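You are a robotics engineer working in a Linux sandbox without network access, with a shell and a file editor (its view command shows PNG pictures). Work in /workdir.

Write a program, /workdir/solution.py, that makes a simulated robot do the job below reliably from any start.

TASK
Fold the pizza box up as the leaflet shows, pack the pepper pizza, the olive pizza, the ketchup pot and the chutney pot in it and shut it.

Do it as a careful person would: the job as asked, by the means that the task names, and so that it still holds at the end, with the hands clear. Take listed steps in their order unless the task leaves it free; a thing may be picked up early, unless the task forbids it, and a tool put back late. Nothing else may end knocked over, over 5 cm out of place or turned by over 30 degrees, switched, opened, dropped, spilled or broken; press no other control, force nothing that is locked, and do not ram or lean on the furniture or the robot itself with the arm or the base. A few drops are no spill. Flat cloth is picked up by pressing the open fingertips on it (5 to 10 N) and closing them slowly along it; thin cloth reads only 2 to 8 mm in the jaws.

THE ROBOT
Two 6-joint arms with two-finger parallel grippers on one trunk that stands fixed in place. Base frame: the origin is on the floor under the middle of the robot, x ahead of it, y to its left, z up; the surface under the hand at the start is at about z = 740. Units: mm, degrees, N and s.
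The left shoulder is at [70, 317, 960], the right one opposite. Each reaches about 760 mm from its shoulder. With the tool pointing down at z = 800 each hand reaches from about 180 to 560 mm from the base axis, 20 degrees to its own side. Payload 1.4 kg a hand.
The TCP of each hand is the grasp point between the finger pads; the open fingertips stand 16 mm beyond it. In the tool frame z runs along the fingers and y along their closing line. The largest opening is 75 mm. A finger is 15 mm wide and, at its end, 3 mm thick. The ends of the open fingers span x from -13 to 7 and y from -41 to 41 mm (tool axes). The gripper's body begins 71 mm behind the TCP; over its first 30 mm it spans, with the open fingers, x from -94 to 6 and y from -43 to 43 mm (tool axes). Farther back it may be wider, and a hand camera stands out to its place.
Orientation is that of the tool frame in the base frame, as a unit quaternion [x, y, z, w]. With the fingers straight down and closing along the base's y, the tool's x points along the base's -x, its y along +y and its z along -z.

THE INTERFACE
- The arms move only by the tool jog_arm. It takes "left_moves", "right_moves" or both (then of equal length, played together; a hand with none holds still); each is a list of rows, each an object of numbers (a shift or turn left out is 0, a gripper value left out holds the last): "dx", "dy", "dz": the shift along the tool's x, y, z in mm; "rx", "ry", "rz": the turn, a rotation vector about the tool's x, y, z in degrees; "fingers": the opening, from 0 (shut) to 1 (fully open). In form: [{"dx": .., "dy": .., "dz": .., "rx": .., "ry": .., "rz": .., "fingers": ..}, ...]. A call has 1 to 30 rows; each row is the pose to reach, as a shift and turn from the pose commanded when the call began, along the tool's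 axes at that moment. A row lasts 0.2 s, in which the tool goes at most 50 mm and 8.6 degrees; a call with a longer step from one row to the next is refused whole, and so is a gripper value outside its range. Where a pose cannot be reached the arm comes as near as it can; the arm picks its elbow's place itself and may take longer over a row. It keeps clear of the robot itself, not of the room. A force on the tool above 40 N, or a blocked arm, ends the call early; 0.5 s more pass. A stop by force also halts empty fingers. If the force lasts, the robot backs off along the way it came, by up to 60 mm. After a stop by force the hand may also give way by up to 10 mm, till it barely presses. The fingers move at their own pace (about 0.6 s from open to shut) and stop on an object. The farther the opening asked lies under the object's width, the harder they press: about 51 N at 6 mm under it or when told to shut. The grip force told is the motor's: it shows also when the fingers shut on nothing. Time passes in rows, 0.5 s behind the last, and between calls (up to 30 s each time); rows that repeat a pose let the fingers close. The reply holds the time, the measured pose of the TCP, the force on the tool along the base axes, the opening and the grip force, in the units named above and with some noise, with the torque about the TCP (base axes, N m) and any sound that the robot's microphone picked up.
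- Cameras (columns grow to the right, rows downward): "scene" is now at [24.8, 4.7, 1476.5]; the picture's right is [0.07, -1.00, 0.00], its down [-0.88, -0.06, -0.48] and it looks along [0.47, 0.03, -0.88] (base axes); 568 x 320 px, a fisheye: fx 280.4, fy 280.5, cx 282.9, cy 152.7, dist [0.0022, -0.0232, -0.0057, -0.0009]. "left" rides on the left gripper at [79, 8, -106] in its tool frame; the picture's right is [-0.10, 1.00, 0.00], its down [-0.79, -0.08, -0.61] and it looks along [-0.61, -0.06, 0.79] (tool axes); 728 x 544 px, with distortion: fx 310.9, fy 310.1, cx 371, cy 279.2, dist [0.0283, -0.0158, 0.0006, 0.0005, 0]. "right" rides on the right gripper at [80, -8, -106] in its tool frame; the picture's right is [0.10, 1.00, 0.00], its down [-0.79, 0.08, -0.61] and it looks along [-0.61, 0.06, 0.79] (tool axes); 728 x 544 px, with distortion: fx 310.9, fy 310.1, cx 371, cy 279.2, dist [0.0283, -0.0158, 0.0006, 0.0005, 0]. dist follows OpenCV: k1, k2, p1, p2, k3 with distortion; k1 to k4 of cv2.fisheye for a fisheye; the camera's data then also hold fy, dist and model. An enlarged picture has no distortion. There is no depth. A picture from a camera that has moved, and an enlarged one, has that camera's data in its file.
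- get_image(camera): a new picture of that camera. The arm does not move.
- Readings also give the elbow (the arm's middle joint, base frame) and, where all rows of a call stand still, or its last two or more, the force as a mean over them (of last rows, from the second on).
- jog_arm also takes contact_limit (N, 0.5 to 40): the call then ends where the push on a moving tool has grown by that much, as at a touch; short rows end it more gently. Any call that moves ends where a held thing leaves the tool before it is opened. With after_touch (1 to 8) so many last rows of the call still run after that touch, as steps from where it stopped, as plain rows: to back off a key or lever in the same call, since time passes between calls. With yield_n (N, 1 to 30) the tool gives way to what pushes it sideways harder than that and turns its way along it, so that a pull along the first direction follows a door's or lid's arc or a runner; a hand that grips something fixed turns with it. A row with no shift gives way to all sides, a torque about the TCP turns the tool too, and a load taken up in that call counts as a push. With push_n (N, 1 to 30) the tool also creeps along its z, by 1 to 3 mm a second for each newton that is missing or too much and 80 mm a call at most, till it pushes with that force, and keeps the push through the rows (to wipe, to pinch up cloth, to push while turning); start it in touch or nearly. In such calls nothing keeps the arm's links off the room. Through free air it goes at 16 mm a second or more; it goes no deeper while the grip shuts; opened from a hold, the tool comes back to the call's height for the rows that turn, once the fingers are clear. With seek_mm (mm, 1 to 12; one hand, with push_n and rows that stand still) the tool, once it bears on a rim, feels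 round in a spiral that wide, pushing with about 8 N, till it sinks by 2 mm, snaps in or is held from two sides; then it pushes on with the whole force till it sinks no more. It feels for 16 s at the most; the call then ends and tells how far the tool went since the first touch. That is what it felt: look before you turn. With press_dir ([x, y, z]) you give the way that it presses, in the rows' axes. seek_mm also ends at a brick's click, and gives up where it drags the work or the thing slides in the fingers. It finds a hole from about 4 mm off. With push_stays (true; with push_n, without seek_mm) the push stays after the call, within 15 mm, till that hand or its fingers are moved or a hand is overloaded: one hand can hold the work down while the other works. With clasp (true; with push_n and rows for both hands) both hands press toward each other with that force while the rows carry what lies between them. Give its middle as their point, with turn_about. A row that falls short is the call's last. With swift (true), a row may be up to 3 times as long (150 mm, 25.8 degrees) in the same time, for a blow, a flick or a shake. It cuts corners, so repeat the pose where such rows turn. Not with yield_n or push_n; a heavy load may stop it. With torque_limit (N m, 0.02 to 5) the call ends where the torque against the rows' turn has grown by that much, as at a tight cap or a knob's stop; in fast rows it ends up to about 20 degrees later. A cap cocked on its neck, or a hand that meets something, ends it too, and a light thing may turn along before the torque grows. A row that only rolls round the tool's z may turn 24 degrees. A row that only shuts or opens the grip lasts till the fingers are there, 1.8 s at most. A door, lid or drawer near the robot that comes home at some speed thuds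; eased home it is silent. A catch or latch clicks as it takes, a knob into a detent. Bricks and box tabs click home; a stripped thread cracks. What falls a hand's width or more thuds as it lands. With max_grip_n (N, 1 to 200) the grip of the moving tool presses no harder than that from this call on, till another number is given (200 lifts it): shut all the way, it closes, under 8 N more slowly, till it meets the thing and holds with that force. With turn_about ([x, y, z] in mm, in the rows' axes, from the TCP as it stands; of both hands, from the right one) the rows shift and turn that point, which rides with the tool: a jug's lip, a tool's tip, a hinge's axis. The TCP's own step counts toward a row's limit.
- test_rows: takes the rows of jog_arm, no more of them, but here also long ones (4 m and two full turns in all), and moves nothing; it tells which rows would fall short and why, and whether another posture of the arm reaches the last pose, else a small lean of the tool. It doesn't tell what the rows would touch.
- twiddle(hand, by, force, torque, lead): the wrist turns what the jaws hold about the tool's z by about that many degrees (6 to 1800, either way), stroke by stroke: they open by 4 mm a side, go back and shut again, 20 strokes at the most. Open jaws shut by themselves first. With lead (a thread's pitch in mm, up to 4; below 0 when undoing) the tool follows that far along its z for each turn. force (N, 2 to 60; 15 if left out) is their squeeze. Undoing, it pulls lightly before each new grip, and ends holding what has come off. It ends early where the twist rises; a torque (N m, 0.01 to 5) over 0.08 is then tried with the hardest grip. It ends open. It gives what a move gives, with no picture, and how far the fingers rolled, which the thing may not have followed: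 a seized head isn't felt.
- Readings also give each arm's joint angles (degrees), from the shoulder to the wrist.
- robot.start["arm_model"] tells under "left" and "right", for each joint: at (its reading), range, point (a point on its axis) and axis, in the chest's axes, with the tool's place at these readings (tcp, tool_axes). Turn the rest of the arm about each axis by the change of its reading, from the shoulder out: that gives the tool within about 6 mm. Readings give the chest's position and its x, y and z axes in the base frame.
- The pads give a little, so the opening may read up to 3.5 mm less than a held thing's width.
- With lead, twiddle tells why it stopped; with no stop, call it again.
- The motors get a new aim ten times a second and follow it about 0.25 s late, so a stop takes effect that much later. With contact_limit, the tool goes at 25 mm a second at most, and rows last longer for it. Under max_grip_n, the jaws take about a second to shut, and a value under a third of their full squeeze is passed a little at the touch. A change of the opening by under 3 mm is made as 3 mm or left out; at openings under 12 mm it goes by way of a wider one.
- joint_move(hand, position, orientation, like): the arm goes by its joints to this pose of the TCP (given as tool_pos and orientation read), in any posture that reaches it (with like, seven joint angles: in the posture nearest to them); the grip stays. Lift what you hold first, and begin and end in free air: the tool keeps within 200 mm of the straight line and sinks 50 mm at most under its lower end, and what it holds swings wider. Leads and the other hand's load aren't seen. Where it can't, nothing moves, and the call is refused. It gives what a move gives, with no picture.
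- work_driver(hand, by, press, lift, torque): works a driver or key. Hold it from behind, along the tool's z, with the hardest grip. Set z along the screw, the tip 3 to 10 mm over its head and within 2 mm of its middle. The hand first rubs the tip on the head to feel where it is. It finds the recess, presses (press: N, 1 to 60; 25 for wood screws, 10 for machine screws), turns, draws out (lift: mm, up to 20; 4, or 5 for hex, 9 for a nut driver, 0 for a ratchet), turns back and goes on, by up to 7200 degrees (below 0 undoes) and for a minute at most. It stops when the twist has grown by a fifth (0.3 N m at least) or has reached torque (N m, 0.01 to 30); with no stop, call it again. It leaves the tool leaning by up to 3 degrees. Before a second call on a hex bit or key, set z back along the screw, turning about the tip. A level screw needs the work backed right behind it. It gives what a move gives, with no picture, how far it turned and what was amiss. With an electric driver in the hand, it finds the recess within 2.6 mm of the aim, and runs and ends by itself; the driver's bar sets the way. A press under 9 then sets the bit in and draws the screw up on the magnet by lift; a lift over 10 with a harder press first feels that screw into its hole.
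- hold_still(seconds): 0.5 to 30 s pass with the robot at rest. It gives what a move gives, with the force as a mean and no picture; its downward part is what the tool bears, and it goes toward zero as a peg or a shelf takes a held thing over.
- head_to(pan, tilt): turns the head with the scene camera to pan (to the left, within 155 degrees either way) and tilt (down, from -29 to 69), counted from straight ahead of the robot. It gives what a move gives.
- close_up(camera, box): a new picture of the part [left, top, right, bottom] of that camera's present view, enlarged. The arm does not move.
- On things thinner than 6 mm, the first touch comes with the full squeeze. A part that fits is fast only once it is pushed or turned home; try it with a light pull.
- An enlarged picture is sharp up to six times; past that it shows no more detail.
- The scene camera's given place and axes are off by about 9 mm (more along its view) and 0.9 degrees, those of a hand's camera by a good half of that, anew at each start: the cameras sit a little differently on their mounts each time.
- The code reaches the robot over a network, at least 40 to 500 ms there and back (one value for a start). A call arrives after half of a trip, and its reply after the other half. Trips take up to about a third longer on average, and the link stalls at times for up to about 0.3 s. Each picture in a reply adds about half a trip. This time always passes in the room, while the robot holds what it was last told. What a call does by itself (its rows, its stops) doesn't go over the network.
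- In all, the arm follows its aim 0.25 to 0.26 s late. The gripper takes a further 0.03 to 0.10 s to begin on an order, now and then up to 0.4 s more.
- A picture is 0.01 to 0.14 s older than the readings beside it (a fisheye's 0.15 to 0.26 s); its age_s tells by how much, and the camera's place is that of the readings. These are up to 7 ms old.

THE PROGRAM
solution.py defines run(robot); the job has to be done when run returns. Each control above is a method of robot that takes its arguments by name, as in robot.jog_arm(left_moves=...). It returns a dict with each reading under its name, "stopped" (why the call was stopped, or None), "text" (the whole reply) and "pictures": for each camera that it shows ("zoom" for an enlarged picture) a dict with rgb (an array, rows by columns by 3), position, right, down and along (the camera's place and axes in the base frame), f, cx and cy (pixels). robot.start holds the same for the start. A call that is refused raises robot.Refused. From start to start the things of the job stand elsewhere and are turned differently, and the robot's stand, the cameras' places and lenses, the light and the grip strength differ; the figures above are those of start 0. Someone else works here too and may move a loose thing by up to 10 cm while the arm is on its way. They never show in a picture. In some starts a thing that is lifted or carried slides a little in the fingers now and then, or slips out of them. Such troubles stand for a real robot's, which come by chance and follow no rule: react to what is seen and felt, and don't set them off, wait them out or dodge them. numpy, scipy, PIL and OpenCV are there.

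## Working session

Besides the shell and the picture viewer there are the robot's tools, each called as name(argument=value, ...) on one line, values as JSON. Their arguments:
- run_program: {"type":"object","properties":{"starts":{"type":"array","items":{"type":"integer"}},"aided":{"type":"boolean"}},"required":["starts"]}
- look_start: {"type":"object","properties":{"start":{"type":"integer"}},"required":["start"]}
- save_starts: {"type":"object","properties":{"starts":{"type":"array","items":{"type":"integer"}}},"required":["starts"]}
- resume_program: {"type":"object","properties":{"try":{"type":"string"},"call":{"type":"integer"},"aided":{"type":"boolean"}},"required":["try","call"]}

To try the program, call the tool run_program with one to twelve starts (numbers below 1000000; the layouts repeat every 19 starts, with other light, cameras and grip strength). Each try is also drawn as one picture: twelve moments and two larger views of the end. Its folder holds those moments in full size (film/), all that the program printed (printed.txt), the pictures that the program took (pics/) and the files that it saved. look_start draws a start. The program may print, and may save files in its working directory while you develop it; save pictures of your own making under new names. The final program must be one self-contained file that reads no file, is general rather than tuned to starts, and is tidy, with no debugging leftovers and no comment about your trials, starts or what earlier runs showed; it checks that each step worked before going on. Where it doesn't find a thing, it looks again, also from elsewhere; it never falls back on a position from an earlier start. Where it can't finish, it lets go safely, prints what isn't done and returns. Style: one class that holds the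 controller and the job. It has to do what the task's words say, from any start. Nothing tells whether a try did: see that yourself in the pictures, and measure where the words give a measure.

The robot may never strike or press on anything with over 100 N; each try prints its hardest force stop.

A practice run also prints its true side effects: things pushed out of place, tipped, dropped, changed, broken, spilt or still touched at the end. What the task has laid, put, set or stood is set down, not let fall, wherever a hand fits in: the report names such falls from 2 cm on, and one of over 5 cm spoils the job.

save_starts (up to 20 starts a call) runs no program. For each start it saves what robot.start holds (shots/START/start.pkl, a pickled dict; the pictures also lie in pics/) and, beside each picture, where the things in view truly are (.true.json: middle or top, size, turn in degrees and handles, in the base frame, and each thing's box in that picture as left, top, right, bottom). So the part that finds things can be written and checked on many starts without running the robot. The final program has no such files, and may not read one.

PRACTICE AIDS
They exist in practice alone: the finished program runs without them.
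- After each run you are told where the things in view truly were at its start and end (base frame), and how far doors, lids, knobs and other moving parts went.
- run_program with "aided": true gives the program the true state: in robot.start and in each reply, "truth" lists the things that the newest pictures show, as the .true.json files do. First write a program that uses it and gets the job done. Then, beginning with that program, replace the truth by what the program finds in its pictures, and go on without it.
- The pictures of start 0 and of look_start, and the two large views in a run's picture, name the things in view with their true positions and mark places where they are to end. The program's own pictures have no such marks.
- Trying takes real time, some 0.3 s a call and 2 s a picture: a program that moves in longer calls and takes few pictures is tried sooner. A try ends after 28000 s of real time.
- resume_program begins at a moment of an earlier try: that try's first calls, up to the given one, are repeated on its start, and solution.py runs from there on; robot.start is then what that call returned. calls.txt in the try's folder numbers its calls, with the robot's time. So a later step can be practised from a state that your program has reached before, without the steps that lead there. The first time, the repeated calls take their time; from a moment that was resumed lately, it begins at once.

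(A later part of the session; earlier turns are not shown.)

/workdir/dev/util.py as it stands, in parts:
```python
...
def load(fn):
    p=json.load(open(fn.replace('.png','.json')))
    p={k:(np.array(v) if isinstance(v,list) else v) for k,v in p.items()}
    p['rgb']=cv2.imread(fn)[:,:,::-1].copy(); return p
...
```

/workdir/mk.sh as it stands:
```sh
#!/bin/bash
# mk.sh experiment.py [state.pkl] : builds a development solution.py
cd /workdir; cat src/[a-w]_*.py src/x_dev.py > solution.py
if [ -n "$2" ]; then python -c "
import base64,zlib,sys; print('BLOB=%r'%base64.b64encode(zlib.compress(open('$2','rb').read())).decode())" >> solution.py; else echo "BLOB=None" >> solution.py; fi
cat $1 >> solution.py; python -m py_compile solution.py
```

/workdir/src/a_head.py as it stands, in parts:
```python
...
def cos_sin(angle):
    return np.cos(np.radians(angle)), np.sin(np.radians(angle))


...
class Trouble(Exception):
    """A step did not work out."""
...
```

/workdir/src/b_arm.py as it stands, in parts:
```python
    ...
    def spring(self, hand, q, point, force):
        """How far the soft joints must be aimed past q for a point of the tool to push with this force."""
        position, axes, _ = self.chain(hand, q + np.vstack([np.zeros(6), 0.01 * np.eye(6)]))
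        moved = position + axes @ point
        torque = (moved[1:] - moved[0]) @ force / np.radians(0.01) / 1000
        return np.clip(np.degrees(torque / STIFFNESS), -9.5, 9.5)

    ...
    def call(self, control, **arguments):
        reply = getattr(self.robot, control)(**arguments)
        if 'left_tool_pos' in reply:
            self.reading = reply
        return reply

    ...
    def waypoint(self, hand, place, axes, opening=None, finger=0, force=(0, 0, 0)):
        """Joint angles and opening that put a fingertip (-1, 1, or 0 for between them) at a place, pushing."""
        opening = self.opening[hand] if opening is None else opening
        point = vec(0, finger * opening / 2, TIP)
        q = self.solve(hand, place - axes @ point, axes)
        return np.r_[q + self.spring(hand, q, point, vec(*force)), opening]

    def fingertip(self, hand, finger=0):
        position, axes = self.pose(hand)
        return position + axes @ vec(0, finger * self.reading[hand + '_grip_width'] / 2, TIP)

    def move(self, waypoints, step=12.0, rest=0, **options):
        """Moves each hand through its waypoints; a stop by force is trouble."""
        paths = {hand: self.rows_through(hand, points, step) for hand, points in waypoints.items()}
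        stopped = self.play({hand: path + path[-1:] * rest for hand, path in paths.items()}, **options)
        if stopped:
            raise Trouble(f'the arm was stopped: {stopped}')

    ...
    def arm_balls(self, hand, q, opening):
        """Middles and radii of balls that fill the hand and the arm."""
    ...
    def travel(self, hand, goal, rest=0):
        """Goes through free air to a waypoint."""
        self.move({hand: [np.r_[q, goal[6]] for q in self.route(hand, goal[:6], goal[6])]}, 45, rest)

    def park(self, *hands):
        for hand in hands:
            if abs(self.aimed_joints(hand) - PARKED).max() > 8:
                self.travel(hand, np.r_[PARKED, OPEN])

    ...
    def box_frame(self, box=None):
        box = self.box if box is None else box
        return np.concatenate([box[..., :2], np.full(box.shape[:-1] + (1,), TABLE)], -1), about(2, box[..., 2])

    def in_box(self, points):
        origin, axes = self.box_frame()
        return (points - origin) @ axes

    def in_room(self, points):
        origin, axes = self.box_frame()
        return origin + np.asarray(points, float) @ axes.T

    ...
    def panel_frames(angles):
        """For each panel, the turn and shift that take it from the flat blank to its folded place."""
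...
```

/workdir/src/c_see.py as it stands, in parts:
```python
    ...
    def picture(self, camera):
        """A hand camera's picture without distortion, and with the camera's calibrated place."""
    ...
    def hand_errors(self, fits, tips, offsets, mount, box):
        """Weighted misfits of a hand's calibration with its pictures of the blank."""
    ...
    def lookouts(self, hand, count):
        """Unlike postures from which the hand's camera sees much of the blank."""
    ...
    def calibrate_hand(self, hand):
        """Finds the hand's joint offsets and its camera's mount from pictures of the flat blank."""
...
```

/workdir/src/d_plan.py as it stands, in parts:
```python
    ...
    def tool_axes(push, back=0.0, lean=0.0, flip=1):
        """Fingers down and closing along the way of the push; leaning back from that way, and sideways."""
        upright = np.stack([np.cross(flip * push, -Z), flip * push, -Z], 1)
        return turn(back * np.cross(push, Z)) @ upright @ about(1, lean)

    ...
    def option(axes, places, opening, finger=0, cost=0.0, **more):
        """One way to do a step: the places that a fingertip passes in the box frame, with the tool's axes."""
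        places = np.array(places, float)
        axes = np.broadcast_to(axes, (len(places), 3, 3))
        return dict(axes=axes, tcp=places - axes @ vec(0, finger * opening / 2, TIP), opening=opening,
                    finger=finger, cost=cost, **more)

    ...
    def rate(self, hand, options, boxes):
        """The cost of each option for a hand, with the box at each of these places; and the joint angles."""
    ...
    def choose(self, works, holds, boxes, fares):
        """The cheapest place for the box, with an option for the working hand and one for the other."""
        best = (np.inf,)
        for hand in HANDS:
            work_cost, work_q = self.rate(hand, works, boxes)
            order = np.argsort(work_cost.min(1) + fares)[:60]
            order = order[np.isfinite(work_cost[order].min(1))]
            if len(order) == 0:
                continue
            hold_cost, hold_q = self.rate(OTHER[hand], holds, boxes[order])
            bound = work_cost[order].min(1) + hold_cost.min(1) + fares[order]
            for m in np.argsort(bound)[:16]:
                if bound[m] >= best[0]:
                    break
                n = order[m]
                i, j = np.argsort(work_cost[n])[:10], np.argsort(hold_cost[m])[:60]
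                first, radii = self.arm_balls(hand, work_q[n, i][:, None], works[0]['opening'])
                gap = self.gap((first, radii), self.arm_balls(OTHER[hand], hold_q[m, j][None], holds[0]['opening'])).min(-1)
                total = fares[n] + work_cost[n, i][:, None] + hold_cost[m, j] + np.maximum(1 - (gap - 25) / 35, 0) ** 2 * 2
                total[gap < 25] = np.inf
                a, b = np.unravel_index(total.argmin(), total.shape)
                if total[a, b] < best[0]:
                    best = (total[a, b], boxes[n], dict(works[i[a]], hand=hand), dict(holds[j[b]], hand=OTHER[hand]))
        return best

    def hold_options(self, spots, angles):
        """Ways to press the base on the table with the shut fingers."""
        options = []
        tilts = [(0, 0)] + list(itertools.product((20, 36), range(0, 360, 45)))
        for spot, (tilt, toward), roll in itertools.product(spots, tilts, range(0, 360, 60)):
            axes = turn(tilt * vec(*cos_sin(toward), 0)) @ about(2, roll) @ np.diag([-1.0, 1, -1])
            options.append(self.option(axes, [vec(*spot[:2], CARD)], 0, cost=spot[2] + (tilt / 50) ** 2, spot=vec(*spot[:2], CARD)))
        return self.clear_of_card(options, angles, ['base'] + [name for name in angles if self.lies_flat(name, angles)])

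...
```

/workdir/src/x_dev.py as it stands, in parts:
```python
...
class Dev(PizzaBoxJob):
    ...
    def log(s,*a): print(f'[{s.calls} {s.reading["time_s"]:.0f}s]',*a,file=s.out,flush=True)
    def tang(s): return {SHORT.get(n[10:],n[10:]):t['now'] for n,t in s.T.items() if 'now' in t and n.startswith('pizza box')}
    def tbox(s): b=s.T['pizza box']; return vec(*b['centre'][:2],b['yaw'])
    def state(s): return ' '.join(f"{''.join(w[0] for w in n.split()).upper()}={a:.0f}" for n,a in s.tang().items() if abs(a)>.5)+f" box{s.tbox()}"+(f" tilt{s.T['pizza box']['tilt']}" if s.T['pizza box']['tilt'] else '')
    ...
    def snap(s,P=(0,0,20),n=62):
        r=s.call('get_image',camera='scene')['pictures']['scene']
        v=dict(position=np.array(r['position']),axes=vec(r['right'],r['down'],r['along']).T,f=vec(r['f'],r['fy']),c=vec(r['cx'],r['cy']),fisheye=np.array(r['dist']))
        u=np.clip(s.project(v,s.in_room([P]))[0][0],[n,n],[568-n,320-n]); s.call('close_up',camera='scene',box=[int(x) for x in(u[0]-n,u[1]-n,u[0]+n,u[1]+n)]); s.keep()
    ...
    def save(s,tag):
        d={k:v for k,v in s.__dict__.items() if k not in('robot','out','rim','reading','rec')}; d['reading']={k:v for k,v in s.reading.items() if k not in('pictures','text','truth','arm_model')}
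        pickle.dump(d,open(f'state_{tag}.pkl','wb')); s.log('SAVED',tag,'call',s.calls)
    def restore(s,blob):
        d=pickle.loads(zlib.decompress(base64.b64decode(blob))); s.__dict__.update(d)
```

```bash
cd /workdir && cat > src/e_fold.py <<'EOF'

    # ---------------------------------------------------------------- strokes

    def on_panel(self, name, point, **changes):
        """Where a point of the flat blank lies in the box frame, with some creases at other angles."""
        angles = dict(self.angles, **{key.replace('_', ' '): value for key, value in changes.items()})
        axes, shift = self.panel_frames(angles)[name]
        return shift + axes @ vec(*point)

    def stroke(self, way, place, force=(0, 0, 0), opening=None, axes=None):
        """The waypoint for the working fingertip of an option at a place in the box frame."""
        frame = self.box_frame()[1]
        return self.waypoint(way['hand'], self.in_room(place), frame @ (way['axes'][0] if axes is None else axes),
                             way['opening'] if opening is None else opening, way['finger'], frame @ vec(*force))

    def felt(self, way):
        """Where the working fingertip is, in the box frame."""
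        return self.in_box(self.fingertip(way['hand'], way['finger']))

    def press(self, hold, brace=(0, 0, 0)):
        """Presses the base on the table, braced against the other hand's push."""
        hand, spot = hold['hand'], hold['spot']
        self.move({hand: [self.stroke(hold, spot + 12 * Z)]}, 25)
        self.move({hand: [self.stroke(hold, spot, -9 * Z)]}, 5, rest=1)
        spot = self.felt(hold)
        self.move({hand: [self.stroke(hold, spot, vec(*brace) - 24 * Z)]}, 5)
        self.st('hold', hand)

    def let_up(self, hold):
        spot = self.felt(hold)
        self.move({hold['hand']: [self.stroke(hold, spot + 3 * Z), self.stroke(hold, spot + 60 * Z)]}, 20)

    @staticmethod
    def finger_reach(way, direction, depth):
        """How far the last depth of the working finger stands out from its pad's end in a direction."""
        axes, height = way['axes'][0], np.linspace(0, 40, 21)[:, None]
        corners = np.concatenate([np.c_[x0 + dx * height, way['finger'] * thick * (2 + 0.3 * height), -height]
                                  for x0, dx in ((6, 0), (-6, -1)) for thick in (0, 1)]) @ axes.T
        return (corners[corners[:, 2] <= depth] @ direction).max()

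    def catch(self, way, edge, push):
        """Sets the trailing finger on the table and slides it against a panel's edge. Gives the offset from the
        edge to the fingertip, as felt."""
        hand = way['hand']
        start = edge - 11 * push - CARD / 2 * Z
        start = start + self.finger_reach(way, -Z, 5) * Z
        self.move({hand: [self.stroke(way, start + 10 * Z)]}, 25)
        self.move({hand: [self.stroke(way, start, -8 * Z)]}, 4, rest=1)
        self.st('down', hand, way['finger'])
        start[2] = self.felt(way)[2] + 0.4
        self.move({hand: [self.stroke(way, start, -3.5 * Z), self.stroke(way, start + 11 * push, 4 * push - 3.5 * Z),
                          self.stroke(way, start + 11 * push, self.PUSH * push - 3.5 * Z)]}, 5)
        self.st('edge', hand, way['finger'])
        offset = self.felt(way) - edge
        return np.clip(offset @ push, -8, 8) * push + (start[2] - edge[2]) * Z

    def crease_options(self, hinge, push, width, shifts):
        """Ways to lift a flat panel by its edge and to fold it right over."""
        along = np.cross(push, Z)
        path = [(-width - 11, 50), (-width - 11, 0), (-0.6 * width, 0.8 * width), (0, 0.8 * width), (0.75 * width, 8), (-5, 75)]
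        options = []
        for shift, back, lean, flip in itertools.product(shifts, self.BACKS, (-30, -15, 0, 15, 30), (1, -1)):
            middle = hinge + shift * along
            options.append(self.option(self.tool_axes(push, back, lean, flip), [middle + u * push + z * Z for u, z in path],
                                       OPEN, -flip, (lean / 45) ** 2 + (14 - back) / 14, hinge=middle, back=back, lean=lean))
        return options

    def crease(self, way, push, width, dwell=2):
        """Lifts a panel by its edge and folds it flat over, so that it springs back upright."""
        hand, hinge = way['hand'], way['hinge']
        hinge = hinge + self.catch(way, hinge - width * push, push)

        def spot(angle, radius, inward, onward, sink=0.0):
            c, s = cos_sin(angle)
            out, tangent = -c * push + s * Z, s * push + c * Z
            return self.stroke(way, hinge + radius * out - sink * Z, onward * tangent - inward * out)

        for a in (4, 8, 14, 22, 32, 44, 56):
            self.move({hand: [spot(a, width, self.PUSH - 3 - a / 14, min(a / 6, 5.5))]}, 4)
            self.st(f'lift {a}', hand, way['finger'])
        for a, r, k in ((66, width, 7), (76, width, 13), (90, width - 13, 0), (110, width - 13, 0), (130, width - 13, 0), (150, width - 13, 0), (165, width - 13, 0)):
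            self.move({hand: [spot(a, r, 0, 6, k)]}, 6)
            self.st(f'over {a}', hand, way['finger'])
        self.move({hand: [spot(172, width - 12, 0, 14)]}, 5, rest=dwell)
        self.st('flat', hand, way['finger'])
        self.snap()
        self.move({hand: [spot(a, width - 12, 0, 0) for a in (150, 120, 90, 70)] + [self.stroke(way, hinge - 12 * push + 75 * Z)]}, 12)
        self.st('rest', hand, way['finger'])

    def ear_options(self, sign, end):
        """Ways to push an ear round; end is -1 at the front and 1 at the back."""
        options = []
        for back, lean, flip in itertools.product((-10, 0, 10), (-30, -15, 0, 15, 30), (1, -1)):
            path = [(114, 126, 85), (114, 126, 32), (70, 104, 32), (97, 60, 32), (70, 104, 85)]
            options.append(self.option(self.tool_axes(-sign * X, back, lean, flip), [(sign * x, end * y, z) for x, y, z in path],
                                       52, flip, (lean / 45) ** 2 + abs(back) / 20, back=back, lean=lean))
        return options

    def fold_ear(self, way, sign, end, dwell=2):
        """Pushes an ear round with the leading finger and nips it against its side, so that it springs back square."""
        hand, hinge = way['hand'], vec(sign * 101.6, end * 93.1, 31)
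        middle = (self.finger_reach(way, Y, 18) - self.finger_reach(way, -Y, 18)) / 2 * Y

        def spot(angle, clear=0.0, opening=None, force=2.5):
            c, s = cos_sin(angle)
            out, onward = vec(-sign * s, end * c, 0), vec(-sign * c, -end * s, 0)
            place = hinge + 33 * out - middle
            place -= (self.finger_reach(way, onward, 18) - middle @ onward + CARD / 2 + clear) * onward
            return self.stroke(way, place, force * onward, opening)

        self.move({hand: [spot(0, 8, force=0)]}, 15)
        for a in (0, 30, 60, 90, 120, 150):
            self.move({hand: [spot(b) for b in (max(a - 15, 0), a)]}, 8)
            self.st(f'ear {a}', hand, way['finger'])
        self.move({hand: [spot(a, opening=w, force=f) for a, w, f in ((155, 44, 2.5), (160, 36, 2.5), (164, 28, 2), (168, 20, 1), (172, 13, 0), (174, 7, 0))]}, 8, rest=dwell + 2)
        self.st('nip', hand, way['finger'])
        self.snap()
        self.move({hand: [spot(a, opening=w, force=0) for a, w in ((168, 22), (160, 38), (150, 52), (125, 52), (100, 52), (80, 52))]}, 10)
        self.move({hand: [self.stroke(way, self.felt(way) + 55 * Z)]}, 20)
        self.st('rest', hand, way['finger'])

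    def front_options(self):
        """Ways to roll the front wall up and over."""
        path = [(-210, 50), (-210, 0), (-160, 70), (-100, 85), (-62, 32), (-100, 115)]
        return [self.option(self.tool_axes(Y, back, lean, flip), [(x, y, z) for y, z in path], OPEN, -flip,
                            (lean / 45) ** 2 + (14 - back) / 14, x=x, back=back, lean=lean)
                for x, back, lean, flip in itertools.product((-18, 18), self.BACKS, (-30, -15, 0, 15, 30), (1, -1))]

    def roll_front(self, way):
        hand, x = way['hand'], way['x']
        offset = self.catch(way, vec(x, -199.3, CARD / 2), Y)

        def spot(wall, top, y, force, sink=0.0):
            place = self.on_panel('inner wall', (x, y, CARD / 2), front_wall=wall, wall_top=top, inner_wall=top)
            return self.stroke(way, place + offset - sink * Z, (0, *force))

        for wall, top, y, force, sink in ((2, 1, -199.3, (9, 0), 0), (5, 3, -199.3, (8, 1), 0), (10, 6, -199.3, (7, 1), 0), (20, 10, -199.3, (6, 1), 0), (30, 14, -199.3, (5, 1), 0),
                (40, 17, -199.3, (5, 0), 8), (50, 20, -199.3, (4, 0), 14), (65, 28, -186, (4, -1), 0), (80, 40, -186, (3, -3), 0), (88, 52, -186, (2, -5), 0), (90, 65, -186, (0, -5), 0)):
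            self.move({hand: [spot(wall, top, y, force, sink)]}, 6)
            self.st(f'roll {wall} {top}', hand, way['finger'])
        self.snap()
        self.move({hand: [spot(*a, -186, (0, 0)) for a in ((88, 52), (75, 40), (55, 30), (45, 20))] + [self.stroke(way, vec(x, -135, 115))]}, 12)
        self.st('rest', hand, way['finger'])
EOF
python - <<'EOF'
import re
p='/workdir/src/d_plan.py'; s=open(p).read()
s=s.replace("[vec(*spot[:2], CARD)], 0,","[vec(*spot[:2], CARD + 60), vec(*spot[:2], CARD)], 0,")
s=s.replace("""                first, radii = self.arm_balls(hand, work_q[n, i][:, None], works[0]['opening'])
                gap = self.gap((first, radii), self.arm_balls(OTHER[hand], hold_q[m, j][None], holds[0]['opening'])).min(-1)
""","""                gap = self.gap(self.arm_balls(hand, work_q[n, i][:, None], works[0]['opening']),
                               self.arm_balls(OTHER[hand], hold_q[m, j][None, :, -1:], holds[0]['opening'])).min(-1)
""")
open(p,'w').write(s)
EOF
cat > dev/f1.py <<'EOF'
LEAF={340:(530,-304,-144),327:(541,-304,-142)}
class E(Dev):
    PUSH=13; BACKS=(5,14)
    def sync(s):
        s.box=s.tbox(); s.angles.update(s.tang())
    def begin(s):
        s.sync(); x,y,yaw=LEAF[int(s.box[0])]
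        s.obstacles['leaflet']=(vec(x,y,TABLE),yaw,vec(-210,-96.5,0),vec(210,96.5,265),36)
        c=np.mean([s.T[n]['centre'] for n in('pepper pizza','olive pizza','ketchup pot','chutney pot')],0)
        s.obstacles['tray']=(vec(*c[:2],TABLE),s.T['pepper pizza']['yaw'],vec(-80,-170,0),vec(80,170,36),0)
        s.park('left','right'); s.call('head_to',pan=-10,tilt=62)
        for h in('right','left'):
            fits,tips=s.calibrate_hand(h); s.log(h,len(fits),s.offsets[h],s.mounts[h],tips is not None,'res',np.abs(s.hand_errors(fits,tips,s.offsets[h],s.mounts[h],s.box))[12:].max()); s.park(h)
    def ready(s,works,spots,angles,brace=(0,0,0)):
        t=time.process_time()
        r=s.choose(works,s.hold_options(spots,angles),s.box[None],np.zeros(1))
        if len(r)==1: raise Trouble('no plan')
        c,_,w,h=r; s.log('plan',round(c,2),w['hand'],'back',w['back'],'lean',w['lean'],'hold',h['spot'],h['axes'][0][:,2],'cpu',round(time.process_time()-t,1))
        s.park(w['hand'])
        s.travel(h['hand'],s.stroke(h,h['spot']+60*Z)); s.press(h,brace)
        s.travel(w['hand'],s.stroke(w,w['tcp'][0]+w['axes'][0]@vec(0,w['finger']*w['opening']/2,TIP)))
        return w,h
    def side(s,name,dwell):
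        s.sync(); g=SIDES[name]; push=-g*X
        works=s.crease_options(vec(g*101.6,0,1.5),push,50,(-70,-35,0,35,70))
        w,h=s.ready(works,[(-g*x,y,0) for x in(30,60) for y in(-70,0,70)],s.angles,-3*push)
        s.crease(w,push,50,dwell); s.let_up(h); s.snap(); s.save(name)
    def ear(s,name,end,dwell=2):
        s.sync(); g=SIDES[name]
        w,h=s.ready(s.ear_options(g,end),[(x,y,0) for x in(-55,0,55) for y in(-55,0,60)],s.angles)
        s.fold_ear(w,g,end,dwell); s.let_up(h); s.snap(); s.save(f'{name}{end}')
    def front(s):
        s.sync()
        w,h=s.ready(s.front_options(),[(x,y,0) for x in(-55,0,55) for y in(40,80,120)],s.angles,-3*Y)
        s.roll_front(w); s.snap(); s.save('front'); s.let_up(h)
def run(robot):
    s=E(robot)
    try:
        s.begin(); s.save('cal')
        s.side('right',2); s.side('left',40); s.ear('right',-1); s.ear('left',-1,30); s.front()
    except Trouble as e: print('TROUBLE',e)
    print(s.state())
EOF
./mk.sh dev/f1.py && cat > tmp/fake.py <<'EOF'
"""kinematic stand-in for the robot: catches code errors and planning failures"""
import sys,pickle,json,numpy as np,importlib.util,os
from scipy.spatial.transform import Rotation as Rot
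sp=importlib.util.spec_from_file_location('sol','/workdir/solution.py'); sol=importlib.util.module_from_spec(sp); sp.loader.exec_module(sol)
class Fake:
    Refused=Exception
    def __init__(s,st):
        s.start=pickle.load(open(f'/workdir/shots/{st}/start.pkl','rb')); s.start['truth']=json.load(open(f'/workdir/shots/{st}/pics/000_scene.true.json'))['things']
        s.r={k:v for k,v in s.start.items() if k not in('pictures','truth')}; s.r['stopped']=None
        s.p={h:(np.array(s.r[h+'_tool_pos']),Rot.from_quat(s.r[h+'_orientation']).as_matrix()) for h in('left','right')}
    def jog_arm(s,left_moves=None,right_moves=None,**kw):
        for h,m in(('left',left_moves),('right',right_moves)):
            if not m: continue
            assert len(m)<=30; p0,R0=s.p[h]; lp,lR=p0,R0
            for r in m:
                p=p0+R0@[r['dx'],r['dy'],r['dz']]; R=R0@Rot.from_rotvec([r['rx'],r['ry'],r['rz']],degrees=True).as_matrix()
                assert np.linalg.norm(p-lp)<50 and np.degrees(Rot.from_matrix(lR.T@R).magnitude())<8.6; lp,lR=p,R
            s.p[h]=p,R; s.r=dict(s.r); s.r[h+'_tool_pos']=p.tolist(); s.r[h+'_orientation']=Rot.from_matrix(R).as_quat().tolist(); s.r[h+'_grip_width']=m[-1]['fingers']*75; n=len(m)
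        s.r['time_s']+=.7+.2*n; return s.r
    def get_image(s,camera): return {'pictures':s.start['pictures']}
    def close_up(s,**k): return {'pictures':{}}
    def head_to(s,**k): return s.r
    def hold_still(s,**k): return s.r
if __name__=='__main__':
    os.makedirs('/workdir/tmp/fk',exist_ok=True); os.chdir('/workdir/tmp/fk')
    def cal(s,h):
        for q in s.lookouts(h,6): s.travel(h,np.r_[q,75])
        raise_=s.picture(h); return [],None
    sol.Dev.calibrate_hand=cal
    sol.Dev.hand_errors=lambda s,*a:np.zeros(13)
    for st in sys.argv[1:]:
        sol.run(Fake(int(st))); os.system('grep -E "plan" log.txt; tail -1 log.txt')
EOF
cd tmp; time python fake.py 8 3
```

```text
[19 60s] plan 0.0 left back 14 lean 0 hold [-60.  70.   3.] [ 0.  0. -1.] cpu 0.1
[48 101s] plan 0.13 right back 14 lean -15 hold [ 60. -70.   3.] [ 0.  0. -1.] cpu 0.0
[79 154s] plan 0.0 left back 0 lean 0 hold [-55.   0.   3.] [ 0.  0. -1.] cpu 0.1
[100 184s] plan 0.6 right back 0 lean -30 hold [55.  0.  3.] [-0.2  0.2 -0.9] cpu 0.1
[123 234s] plan 0.0 left back 14 lean 0 hold [-55. 120.   3.] [ 0.  0. -1.] cpu 0.1
[148 277s] SAVED front call 148
[20 54s] plan 0.01 left back 14 lean 0 hold [-60.  70.   3.] [ 0.  0. -1.] cpu 0.1
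[49 94s] plan 0.18 right back 14 lean 0 hold [ 60. -70.   3.] [-0.2  0.2 -0.9] cpu 0.0
[80 144s] plan 0.0 left back 0 lean 0 hold [-55.   0.   3.] [ 0.  0. -1.] cpu 0.1
[101 177s] plan 0.11 right back 0 lean -15 hold [55.  0.  3.] [ 0.  0. -1.] cpu 0.1
[123 220s] SAVED left-1 call 123
 box[340.  -9. 137.]
TROUBLE no plan
 box[327. -98. 120.]
real	0m3.429s
user	0m3.317s
sys	0m0.240s
```

run_program(starts=[8], aided=true)

```text
start 8: the program ran to its end; ended at 185 s after 101 calls; force stops 1, the hardest at 40 N; side effects: box is still touched; box right front ear is still touched; picture: runs/015_start8/film.png
truly, at the start (base frame, mm): pizza box middle [340.0, -9.0, 741.0], turned 137.0 degrees; pepper pizza middle [720.0, -13.0, 755.0], turned 178.0 degrees; pizza box inside top [338.0, -10.0, 743.0], turned 137.0 degrees; olive pizza middle [719.0, 73.0, 755.0], turned -178.0 degrees; ketchup pot middle [757.0, 181.0, 760.0], turned -180.0 degrees; chutney pot middle [681.0, 181.0, 760.0], turned -180.0 degrees; pizza box back wall middle [256.0, -98.0, 741.0], turned to -0.0 degrees (shut 90.0, open 0.0); pizza box left back ear middle [349.0, -184.0, 741.0], turned to 0.0 degrees (shut 90.0, open 0.0); pizza box left side middle [432.0, -96.0, 741.0], turned to 0.0 degrees (shut 90.0, open 0.0); pizza box lid middle [177.0, -183.0, 741.0], turned to 0.0 degrees (shut 90.0, open 0.0); pizza box left lid wing middle [259.0, -265.0, 741.0], turned to 0.0 degrees (shut 90.0, open 0.0); pizza box right front ear middle [331.0, 167.0, 741.0], turned to -0.0 degrees (shut 90.0, open 0.0); pizza box right back ear middle [164.0, -11.0, 741.0], turned to 0.0 degrees (shut 90.0, open 0.0); pizza box right side middle [247.0, 77.0, 741.0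], turned to 0.0 degrees (shut 90.0, open 0.0); pizza box right lid wing middle [89.0, -106.0, 741.0], turned to 0.0 degrees (shut 90.0, open 0.0); box leaflet middle [530.0, -304.0, 873.0], turned -144.0 degrees
truly, at the end (base frame, mm): pizza box middle [343.0, -10.0, 742.0], turned 129.0 degrees; pepper pizza middle [720.0, -13.0, 755.0], turned 178.0 degrees; pizza box inside top [341.0, -11.0, 743.0], turned 129.0 degrees; olive pizza middle [719.0, 73.0, 755.0], turned -178.0 degrees; ketchup pot middle [757.0, 181.0, 760.0], turned -180.0 degrees; chutney pot middle [681.0, 181.0, 760.0], turned -180.0 degrees; pizza box right front ear middle [359.0, 158.0, 764.0], turned to -30.1 degrees (shut 90.0, open 0.0); pizza box left side middle [423.0, -108.0, 742.0], turned to 0.0 degrees (shut 90.0, open 0.0); pizza box right side middle [276.0, 72.0, 767.0], turned to 81.0 degrees (shut 90.0, open 0.0); pizza box back wall middle [248.0, -87.0, 742.0], turned to -0.1 degrees (shut 90.0, open 0.0); pizza box front wall middle [437.0, 67.0, 741.0], turned to 0.1 degrees (shut 90.0, open 0.0); pizza box left back ear middle [329.0, -184.0, 742.0], turned to 0.5 degrees (shut 90.0, open 0.0); pizza box left front ear middle [518.0, -31.0, 742.0], turned to 0.1 degrees (shut 90.0, open 0.0); pizza box wall top middle [459.0, 85.0, 742.0], turned to -0.0 degrees (shut 90.0, open 0.0); pizza box inner wall middle [481.0, 103.0, 742.0], turned to -0.0 degrees (shut 90.0, open 0.0); pizza box right back ear middle [176.0, 11.0, 764.0], turned to -35.6 degrees (shut 90.0, open 0.0)
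truly, parts that move: pizza box back wall turns from 90 (shut) to 0 (open) degrees: -0 at the start, -0.1 to 0.5 on the way, -0.1 at the end; pizza box left back ear turns from 90 (shut) to 0 (open) degrees: 0 at the start, 0 to 0.5 on the way, 0.5 at the end; pizza box left side turns from 90 (shut) to 0 (open) degrees: 0 at the start, 0 to 7.9 on the way, 0 at the end; pizza box lid turns from 90 (shut) to 0 (open) degrees: 0 at the start, 0 to 0 on the way, 0 at the end; pizza box left lid wing turns from 90 (shut) to 0 (open) degrees: 0 at the start, 0 to 0 on the way, 0 at the end; pizza box right front ear turns from 90 (shut) to 0 (open) degrees: -0 at the start, -64.2 to -0 on the way, -30.1 at the end; pizza box right back ear turns from 90 (shut) to 0 (open) degrees: 0 at the start, -71.3 to 0 on the way, -35.6 at the end; pizza box right side turns from 90 (shut) to 0 (open) degrees: 0 at the start, 0 to 158.8 on the way, 81 at the end
TROUBLE the arm was stopped: stopped in row 4 (left hand): the force on the tool passed its limit at 40 N (the readings are from after the stop); the commanded pose is now the measured one
RFE=-30 RBE=-36 RS=81 box[343. -10. 129.]
```

```bash
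cd /workdir
cat $(ls -d runs/* | tail -1)/log.txt | cut -c1-190
```

```text
[16 35s] right 6 [ 1.5 -0.4  0.7 -2.2  1.8 -0.8] [-3.9 -4.5  8.3  0.4 -0.3 -0.1] True res 2.8226347159089173
[29 67s] left 6 [-0.3  1.5 -1.6  2.4  1.4 -2.5] [-4.3  0.9  4.2 -0.1  0.1 -0.1] True res 5.24747472492503
[30 71s] SAVED cal call 30
[30 71s] plan 0.0 left back 14 lean 0 hold [-60.  70.   3.] [ 0.  0. -1.] cpu 0.1
[34 80s] hold r tip [-61.2  69.9   1. ] F [-1.2  2.7 22.1] lag [-3.8 -1.   0.6] w 0.0  box[340.  -9. 137.]
[37 86s] down l tip [169.5 -71.6  -0.6] F [1.6 0.4 3.5] lag [-0.6  0.8  0.3] w 75.1  box[340.  -9. 137.]
[38 90s] edge l tip [146.  -76.4   1. ] F [11.  -1.4 -1.6] lag [-8.9 -2.8  3.1] w 75.1 RS=1 box[341.  -9. 136.]
[39 90s] lift 4 l tip [141.3 -80.8   2.3] F [14.1 -3.3 -1.6] lag [-7.6 -3.7  3. ] w 75.1 RS=2 box[344. -10. 135.]
[40 91s] lift 8 l tip [140.3 -81.    3.7] F [10.5 -4.3 -8.5] lag [-7.1 -3.9  2.8] w 75.1 RS=3 box[345. -10. 135.]
[41 92s] lift 14 l tip [136.8 -84.4   9.8] F [ 8.6 -2.6 -8. ] lag [-7.1 -4.4  3.2] w 75.1 RS=10 box[347. -11. 134.]
[42 93s] lift 22 l tip [133.8 -86.6  15.6] F [  9.   -5.4 -11.1] lag [-6.5 -4.8  3.4] w 75.1 RS=15 box[348. -11. 133.]
[43 95s] lift 32 l tip [129.5 -87.   23.7] F [ 8.5 -6.5 -8.6] lag [-6.5 -5.   3.7] w 75.1 RS=26 box[349. -11. 133.]
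[44 96s] lift 44 l tip [124.4 -86.4  31.3] F [ 9.8 -5.4 -5.5] lag [-6.5 -4.8  3.7] w 75.1 RS=37 box[349. -11. 133.]
[45 97s] lift 56 l tip [117.3 -84.8  38.7] F [ 7.3 -4.1 -3.9] lag [-6.  -4.2  3.1] w 75.1 RS=50 box[349. -12. 133.]
[46 98s] over 66 l tip [111.3 -81.3  38.8] F [12.8 -2.9  3.1] lag [-4.4 -3.4  2.8] w 75.1 RS=58 box[349. -12. 133.]
[47 99s] over 76 l tip [104.1 -77.8  36.2] F [11.4 -2.2  3.6] lag [-5.3 -2.5  2.5] w 75.1 RS=66 box[349. -12. 133.]
[48 100s] over 90 l tip [ 92.5 -76.1  37.5] F [10.7 -2.3  3.1] lag [-5.3 -1.6  2.6] w 75.1 RS=81 box[349. -12. 133.]
[49 101s] over 110 l tip [ 78.2 -74.8  35.7] F [11.5 -0.2  3.5] lag [-4.4 -1.1  1.9] w 75.1 RS=106 box[349. -12. 133.]
[50 102s] over 130 l tip [ 66.7 -73.8  29.6] F [ 9.2 -0.7  4.4] lag [-3.6 -0.4  1.4] w 75.1 RS=128 box[349. -12. 133.]
[51 104s] over 150 l tip [ 62.4 -72.9  22.8] F [ 5.9 -2.4 18.2] lag [-2.9  0.4  1.1] w 75.1 RFE=-10 RBE=-10 RS=141 box[349. -12. 133.]
[52 105s] over 165 l tip [ 60.6 -72.7  17.1] F [ 5.9 -4.3 28. ] lag [-2.9  0.8  0.9] w 74.8 RFE=-33 RBE=-32 RS=149 box[349. -12. 133.]
[53 106s] flat l tip [ 59.3 -72.3  10.4] F [ 3.5 -3.4 30.2] lag [-1.9  2.4  0.5] w 74.8 RFE=-64 RBE=-71 RS=159 box[349. -12. 133.]
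[56 110s] rest l tip [106.4 -72.2  73.6] F [-0.8  0.6 -4.5] lag [ 0.8 -0.4 -0.4] w 75.1 RFE=-32 RBE=-71 RS=87 box[349. -12. 133.]
[59 111s] SAVED right call 59
[59 111s] plan 0.13 right back 14 lean -15 hold [ 60. -70.   3.] [ 0.  0. -1.] cpu 0.1
[64 123s] hold l tip [ 60.8 -72.4  -0.3] F [-1.   0.1 20.4] lag [-5.9  2.1  0.2] w 0.0 RFE=-32 RBE=-35 RS=87 box[349. -12. 133.]
[67 130s] down r tip [-159.8   76.4    0.1] F [-0.3 -1.1  7.2] lag [-0.6  0.  -0.6] w 74.8 RFE=-32 RBE=-35 RS=87 box[349. -12. 133.]
[68 134s] edge r tip [-145.2   77.9   -0.1] F [-12.   -1.7   7. ] lag [ 4.5 -8.8  3.2] w 75.1 RFE=-32 RBE=-35 RS=87 box[349. -12. 132.]
[69 135s] lift 4 r tip [-137.8   84.6    0.8] F [-7.4  0.6 -0.5] lag [ 1.4 -6.9  2.2] w 75.1 RFE=-32 RBE=-35 RS=86 box[344. -10. 130.]
[70 136s] lift 8 r tip [-135.7   86.8    2.6] F [-6.6  3.3 -5.6] lag [ 1.  -6.7  1.9] w 75.1 LS=1 RFE=-32 RBE=-35 RS=86 box[343. -10. 129.]
[71 136s] lift 14 r tip [-134.9   86.8    8.1] F [-10.    2.   -6.1] lag [ 0.7 -6.5  1.9] w 75.1 LS=8 RFE=-32 RBE=-35 RS=86 box[343. -10. 129.]
[72 138s] lift 22 r tip [-111.2   82.1   17.5] F [-3.3 -3.9 -3.8] lag [ 0.1 -0.6  0.5] w 75.1 RFE=-32 RBE=-35 RS=86 box[343. -10. 129.]
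[73 139s] lift 32 r tip [-106.4   80.8   25.3] F [-3.1 -5.1 -3.4] lag [ 0.7 -0.6  0.5] w 75.1 RFE=-32 RBE=-35 RS=86 box[343. -10. 129.]
[74 140s] lift 44 r tip [-101.7   79.8   33.7] F [-2.8 -2.9 -3.6] lag [0.4 0.  0.4] w 75.1 RFE=-32 RBE=-35 RS=86 box[343. -10. 129.]
[75 141s] lift 56 r tip [-94.5  78.4  40.8] F [-3.9 -5.  -3.4] lag [0.2 0.9 0.8] w 75.1 RFE=-32 RBE=-35 RS=86 box[343. -10. 129.]
[76 142s] over 66 r tip [-94.   77.6  38.9] F [-3.4 -5.4 -1.5] lag [-0.6  0.7  0.5] w 75.1 RFE=-32 RBE=-35 RS=86 box[343. -10. 129.]
[77 143s] over 76 r tip [-86.9  77.   36.4] F [-1.5 -3.1 -0.1] lag [-0.7  0.4  0.6] w 75.1 RFE=-32 RBE=-35 RS=86 box[343. -10. 129.]
[78 144s] over 90 r tip [-73.8  77.9  36. ] F [-2.9 -5.5 -1.9] lag [-0.4  0.6  0.6] w 75.1 RFE=-32 RBE=-35 RS=86 box[343. -10. 129.]
[79 146s] over 110 r tip [-62.7  78.3  33.9] F [-2.2 -4.4 -1.2] lag [-0.6  0.7  0.6] w 75.1 RFE=-32 RBE=-35 RS=86 box[343. -10. 129.]
[80 147s] over 130 r tip [-55.2  79.1  28.1] F [0.2 3.7 2.1] lag [-0.6  0.5  0.5] w 75.1 RFE=-32 RBE=-35 RS=86 box[343. -10. 129.]
[81 148s] over 150 r tip [-51.8  78.6  17.9] F [-0.8 -0.   2.9] lag [-0.6  0.7  0.7] w 75.1 RFE=-32 RBE=-35 RS=86 box[343. -10. 129.]
[82 149s] over 165 r tip [-53.2  77.3   8.4] F [-1.  -0.5  3.6] lag [-0.7  0.6  0.5] w 75.1 RFE=-32 RBE=-35 RS=86 box[343. -10. 129.]
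[84 158s] flat r tip [-51.3  81.3   3. ] F [-1.2 -2.6  8.5] lag [0.1 0.4 0.4] w 74.8 RFE=-32 RBE=-35 RS=86 box[343. -10. 129.]
[87 162s] rest r tip [-108.8   67.8   73.1] F [-0.2 -0.4 -3.9] lag [ 0.8 -0.3 -0.4] w 75.1 RFE=-32 RBE=-35 RS=86 box[343. -10. 129.]
[90 164s] SAVED left call 90
[90 164s] plan 0.0 left back 0 lean 0 hold [-55.   0.   3.] [ 0.  0. -1.] cpu 0.1
[95 174s] hold r tip [-56.5   0.2   0.7] F [ 0.4 -2.  23. ] lag [-3.6  1.9  0.5] w 0.0 RFE=-32 RBE=-35 RS=86 box[343. -10. 129.]
[98 181s] ear 0 l tip [ 125.6 -112.5   41.4] F [11.1 -5.8 30.6] lag [-7.5 -1.3  2.4] w 52.1 RFE=-31 RBE=-35 RS=82 box[343. -10. 129.]
[99 182s] ear 30 l tip [ 124.8 -112.5   41.7] F [13.4 -7.5 30.4] lag [-8.2 -2.6  2.9] w 51.8 RFE=-31 RBE=-35 RS=82 box[343. -10. 129.]
[100 183s] ear 60 l tip [ 123.6 -111.6   40.8] F [ 13.3 -10.6  32.4] lag [-9.4 -5.7  3.8] w 51.6 RFE=-29 RBE=-36 RS=82 box[343. -10. 129.]
[101 184s] STOPPED stopped in row 4 (left hand): the force on the tool passed its limit at 40 N (the readings are from after the stop); the commanded pose is now the measured one
```

```bash
cd /workdir
cat > src/f_straddle.py <<'EOF'

    def straddle_options(self, hinge, push, width, shifts):
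        """Ways to fold a panel with one hand: one finger presses behind the crease, the other takes the edge."""
        along = np.cross(push, Z)
        options = []
        for shift, lean, flip in itertools.product(shifts, (-30, -15, 0, 15, 30), (1, -1)):
            middle = hinge + shift * along
            foot = middle + (OPEN - 6 - width) * push
            axes = [self.tool_axes(push, back, lean, flip) for back in (0, 0, -20, -41)]
            options.append(self.option(axes, [foot + 65 * Z, foot, foot, foot], OPEN, flip, (lean / 45) ** 2,
                                       hinge=middle, lean=lean, flip=flip, back=0))
        return options

    def straddle(self, way, push, width, angle, most=40, squeeze=17):
        hand, flip = way['hand'], way['flip']
        frame = self.box_frame()[1]
        c, s = cos_sin(angle)
        foothold = OPEN - 6 - width * c
        foot = way['hinge'] + foothold * push + (CARD / 2 + 6 * abs(cos_sin(way['lean'])[1])) * Z
        height = max(width * s - 1.5, 0)

        def pose(place, tilt, opening, press, lift, asked):
            axes = self.tool_axes(push, -tilt, way['lean'], flip)
            row = self.stroke(way, place, -press * Z, opening, axes)
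            q = self.stroke(way, place, opening=opening, axes=axes)[:6]
            row[:6] += self.spring(hand, q, vec(0, -flip * opening / 2, TIP), frame @ axes @ (-lift * Z))
            return np.r_[row[:6], asked]

        level = -2.3 if angle < 5 else 0
        self.move({hand: [pose(foot + 10 * Z, level, OPEN, 0, 0, OPEN)]}, 25)
        self.move({hand: [pose(foot, level, OPEN, 7, -3, OPEN)]}, 4, rest=1)
        self.st('down', hand, flip); self.st('   B', hand, -flip)
        foot = self.felt(way)
        self.move({hand: [pose(foot, level, OPEN, 21, -4, OPEN)]}, 4)
        self.move({hand: [pose(foot, level, OPEN - 6, 21, -4, 0)]}, 4, rest=4, max_grip_n=squeeze)
        self.st('squeeze', hand, flip); self.st('   B', hand, -flip)
        for tilts in ((1, 4), (7, 10), (14, 18), (22, 26), (30, 35), (most, most, most, most)):
            rows = []
            for tilt in tilts:
                thetas = np.arange(0, 135.0)
                ahead, up = foothold + width * cos_sin(thetas)[0], width * cos_sin(thetas)[1]
                ct, st = cos_sin(tilt)
                rise = up * ct - ahead * st
                theta = np.argmax(rise >= height) if (rise >= height).any() else 90 + tilt
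                rows.append(pose(foot, tilt, ahead[theta] * ct + up[theta] * st, 27, 3, 0))
            self.move({hand: rows}, 6)
            self.st(f'tilt {tilt} exp {theta}', hand, flip); self.st('   B', hand, -flip)
        self.snap()
        w = self.reading[hand + '_grip_width']
        self.move({hand: [pose(foot, most, w, 15, 0, w + 6), pose(foot, most / 2, OPEN, 10, 0, OPEN), pose(foot + 3 * Z, 5, OPEN, 0, 0, OPEN), pose(foot + 60 * Z, 0, OPEN, 0, 0, OPEN)]}, 12, max_grip_n=200)
        self.st('rest', hand, flip)
EOF
sed -n '1,/^def run/p' dev/f1.py | head -n -1 > dev/base1.py
cat dev/base1.py > dev/f2.py; cat >> dev/f2.py <<'EOF'
    def solo(s,works):
        r=[(s.rate(h,works,s.box[None])[0][0],h) for h in HANDS]; c,h=min(r,key=lambda a:a[0].min()); w=dict(works[c.argmin()],hand=h)
        if not np.isfinite(c.min()): raise Trouble('no plan')
        s.log('plan',round(c.min(),2),h,'lean',w['lean'],w['hinge']); s.park(OTHER[h])
        s.travel(h,s.stroke(w,w['tcp'][0]+w['axes'][0]@vec(0,w['finger']*w['opening']/2,TIP))); return w
    def side1(s,name,n=2):
        s.sync(); g=SIDES[name]; push=-g*X
        w=s.solo(s.straddle_options(vec(g*101.6,0,1.5),push,50,(-60,-30,0,30,60)))
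        for i in range(n):
            s.sync()
            try: s.straddle(w,push,50,s.angles[name+' side'])
            except Trouble as e:
                s.log('TROUBLE',e); s.move({w['hand']:[s.stroke(w,s.felt(w)+60*Z)]})
        s.snap(); s.save(name)
def run(robot):
    s=E(robot); s.restore(BLOB)
    try:
        s.side1('left'); s.side1('right')
    except Trouble as e: print('TROUBLE',e)
    print(s.state())
EOF
./mk.sh dev/f2.py runs/015_start8/state_cal.pkl; sed -n '29,32p' runs/015_start8/calls.txt | cut -c1-150
```

```text
29 67.0 s get_image
30 71.3 s jog_arm
31 76.3 s jog_arm
32 77.3 s jog_arm
```

resume_program(try="015_start8", call=30, aided=true)

```text
start 8: the program ran to its end; ended at 154 s after 58 calls; force stops 0; side effects: none; picture: runs/016_start8/film.png
truly, at the start (base frame, mm): pizza box middle [340.0, -9.0, 741.0], turned 137.0 degrees; pepper pizza middle [720.0, -13.0, 755.0], turned 178.0 degrees; pizza box inside top [338.0, -10.0, 743.0], turned 137.0 degrees; olive pizza middle [719.0, 73.0, 755.0], turned -178.0 degrees; ketchup pot middle [757.0, 181.0, 760.0], turned -180.0 degrees; chutney pot middle [681.0, 181.0, 760.0], turned -180.0 degrees; pizza box back wall middle [256.0, -98.0, 741.0], turned to -0.0 degrees (shut 90.0, open 0.0); pizza box left back ear middle [349.0, -184.0, 741.0], turned to 0.0 degrees (shut 90.0, open 0.0); pizza box left side middle [432.0, -96.0, 741.0], turned to 0.0 degrees (shut 90.0, open 0.0); pizza box lid middle [177.0, -183.0, 741.0], turned to 0.0 degrees (shut 90.0, open 0.0); pizza box left lid wing middle [259.0, -265.0, 741.0], turned to 0.0 degrees (shut 90.0, open 0.0); pizza box right front ear middle [331.0, 167.0, 741.0], turned to -0.0 degrees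 (shut 90.0, open 0.0); pizza box right back ear middle [164.0, -11.0, 741.0], turned to 0.0 degrees (shut 90.0, open 0.0); pizza box right side middle [247.0, 77.0, 741.0], turned to 0.0 degrees (shut 90.0, open 0.0); pizza box right lid wing middle [89.0, -106.0, 741.0], turned to 0.0 degrees (shut 90.0, open 0.0); box leaflet middle [530.0, -304.0, 873.0], turned -144.0 degrees
truly, at the end (base frame, mm): pizza box middle [339.0, -7.0, 742.0], turned 136.0 degrees; pepper pizza middle [720.0, -13.0, 755.0], turned 178.0 degrees; pizza box inside top [338.0, -8.0, 743.0], turned 136.0 degrees; olive pizza middle [719.0, 73.0, 755.0], turned -178.0 degrees; ketchup pot middle [757.0, 181.0, 760.0], turned -180.0 degrees; chutney pot middle [681.0, 181.0, 760.0], turned -180.0 degrees; pizza box right side middle [249.0, 81.0, 746.0], turned to 10.6 degrees (shut 90.0, open 0.0); pizza box right front ear middle [334.0, 169.0, 746.0], turned to 0.0 degrees (shut 90.0, open 0.0); pizza box right back ear middle [164.0, -6.0, 746.0], turned to 0.1 degrees (shut 90.0, open 0.0); pizza box front wall middle [424.0, 81.0, 742.0], turned to 0.1 degrees (shut 90.0, open 0.0); pizza box wall top middle [444.0, 101.0, 742.0], turned to -0.0 degrees (shut 90.0, open 0.0); pizza box back wall middle [254.0, -94.0, 742.0], turned to 0.0 degrees (shut 90.0, open 0.0); pizza box inner wall middle [463.0, 121.0, 742.0], turned to -0.0 degrees (shut 90.0, open 0.0); pizza box left side middle [429.0, -94.0, 749.0], turned to 17.9 degrees (shut 90.0, open 0.0); pizza box right lid wing middle [87.0, -98.0, 742.0], turned to 0.0 degrees (shut 90.0, open 0.0); pizza box left front ear middle [514.0, -6.0, 749.0], turned to -0.0 degrees (shut 90.0, open 0.0)
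truly, parts that move: pizza box back wall turns from 90 (shut) to 0 (open) degrees: -0 at the start, -0 to 0.1 on the way, 0 at the end; pizza box left back ear turns from 90 (shut) to 0 (open) degrees: 0 at the start, 0 to 0 on the way, 0 at the end; pizza box left side turns from 90 (shut) to 0 (open) degrees: 0 at the start, 0 to 43.4 on the way, 17.9 at the end; pizza box lid turns from 90 (shut) to 0 (open) degrees: 0 at the start, 0 to 0 on the way, -0 at the end; pizza box left lid wing turns from 90 (shut) to 0 (open) degrees: 0 at the start, 0 to 0 on the way, 0 at the end; pizza box right front ear turns from 90 (shut) to 0 (open) degrees: -0 at the start, -0 to -0 on the way, 0 at the end; pizza box right back ear turns from 90 (shut) to 0 (open) degrees: 0 at the start, 0 to 0.1 on the way, 0.1 at the end; pizza box right side turns from 90 (shut) to 0 (open) degrees: 0 at the start, 0 to 30.8 on the way, 10.6 at the end
LS=18 RS=11 box[339.  -7. 136.]
```

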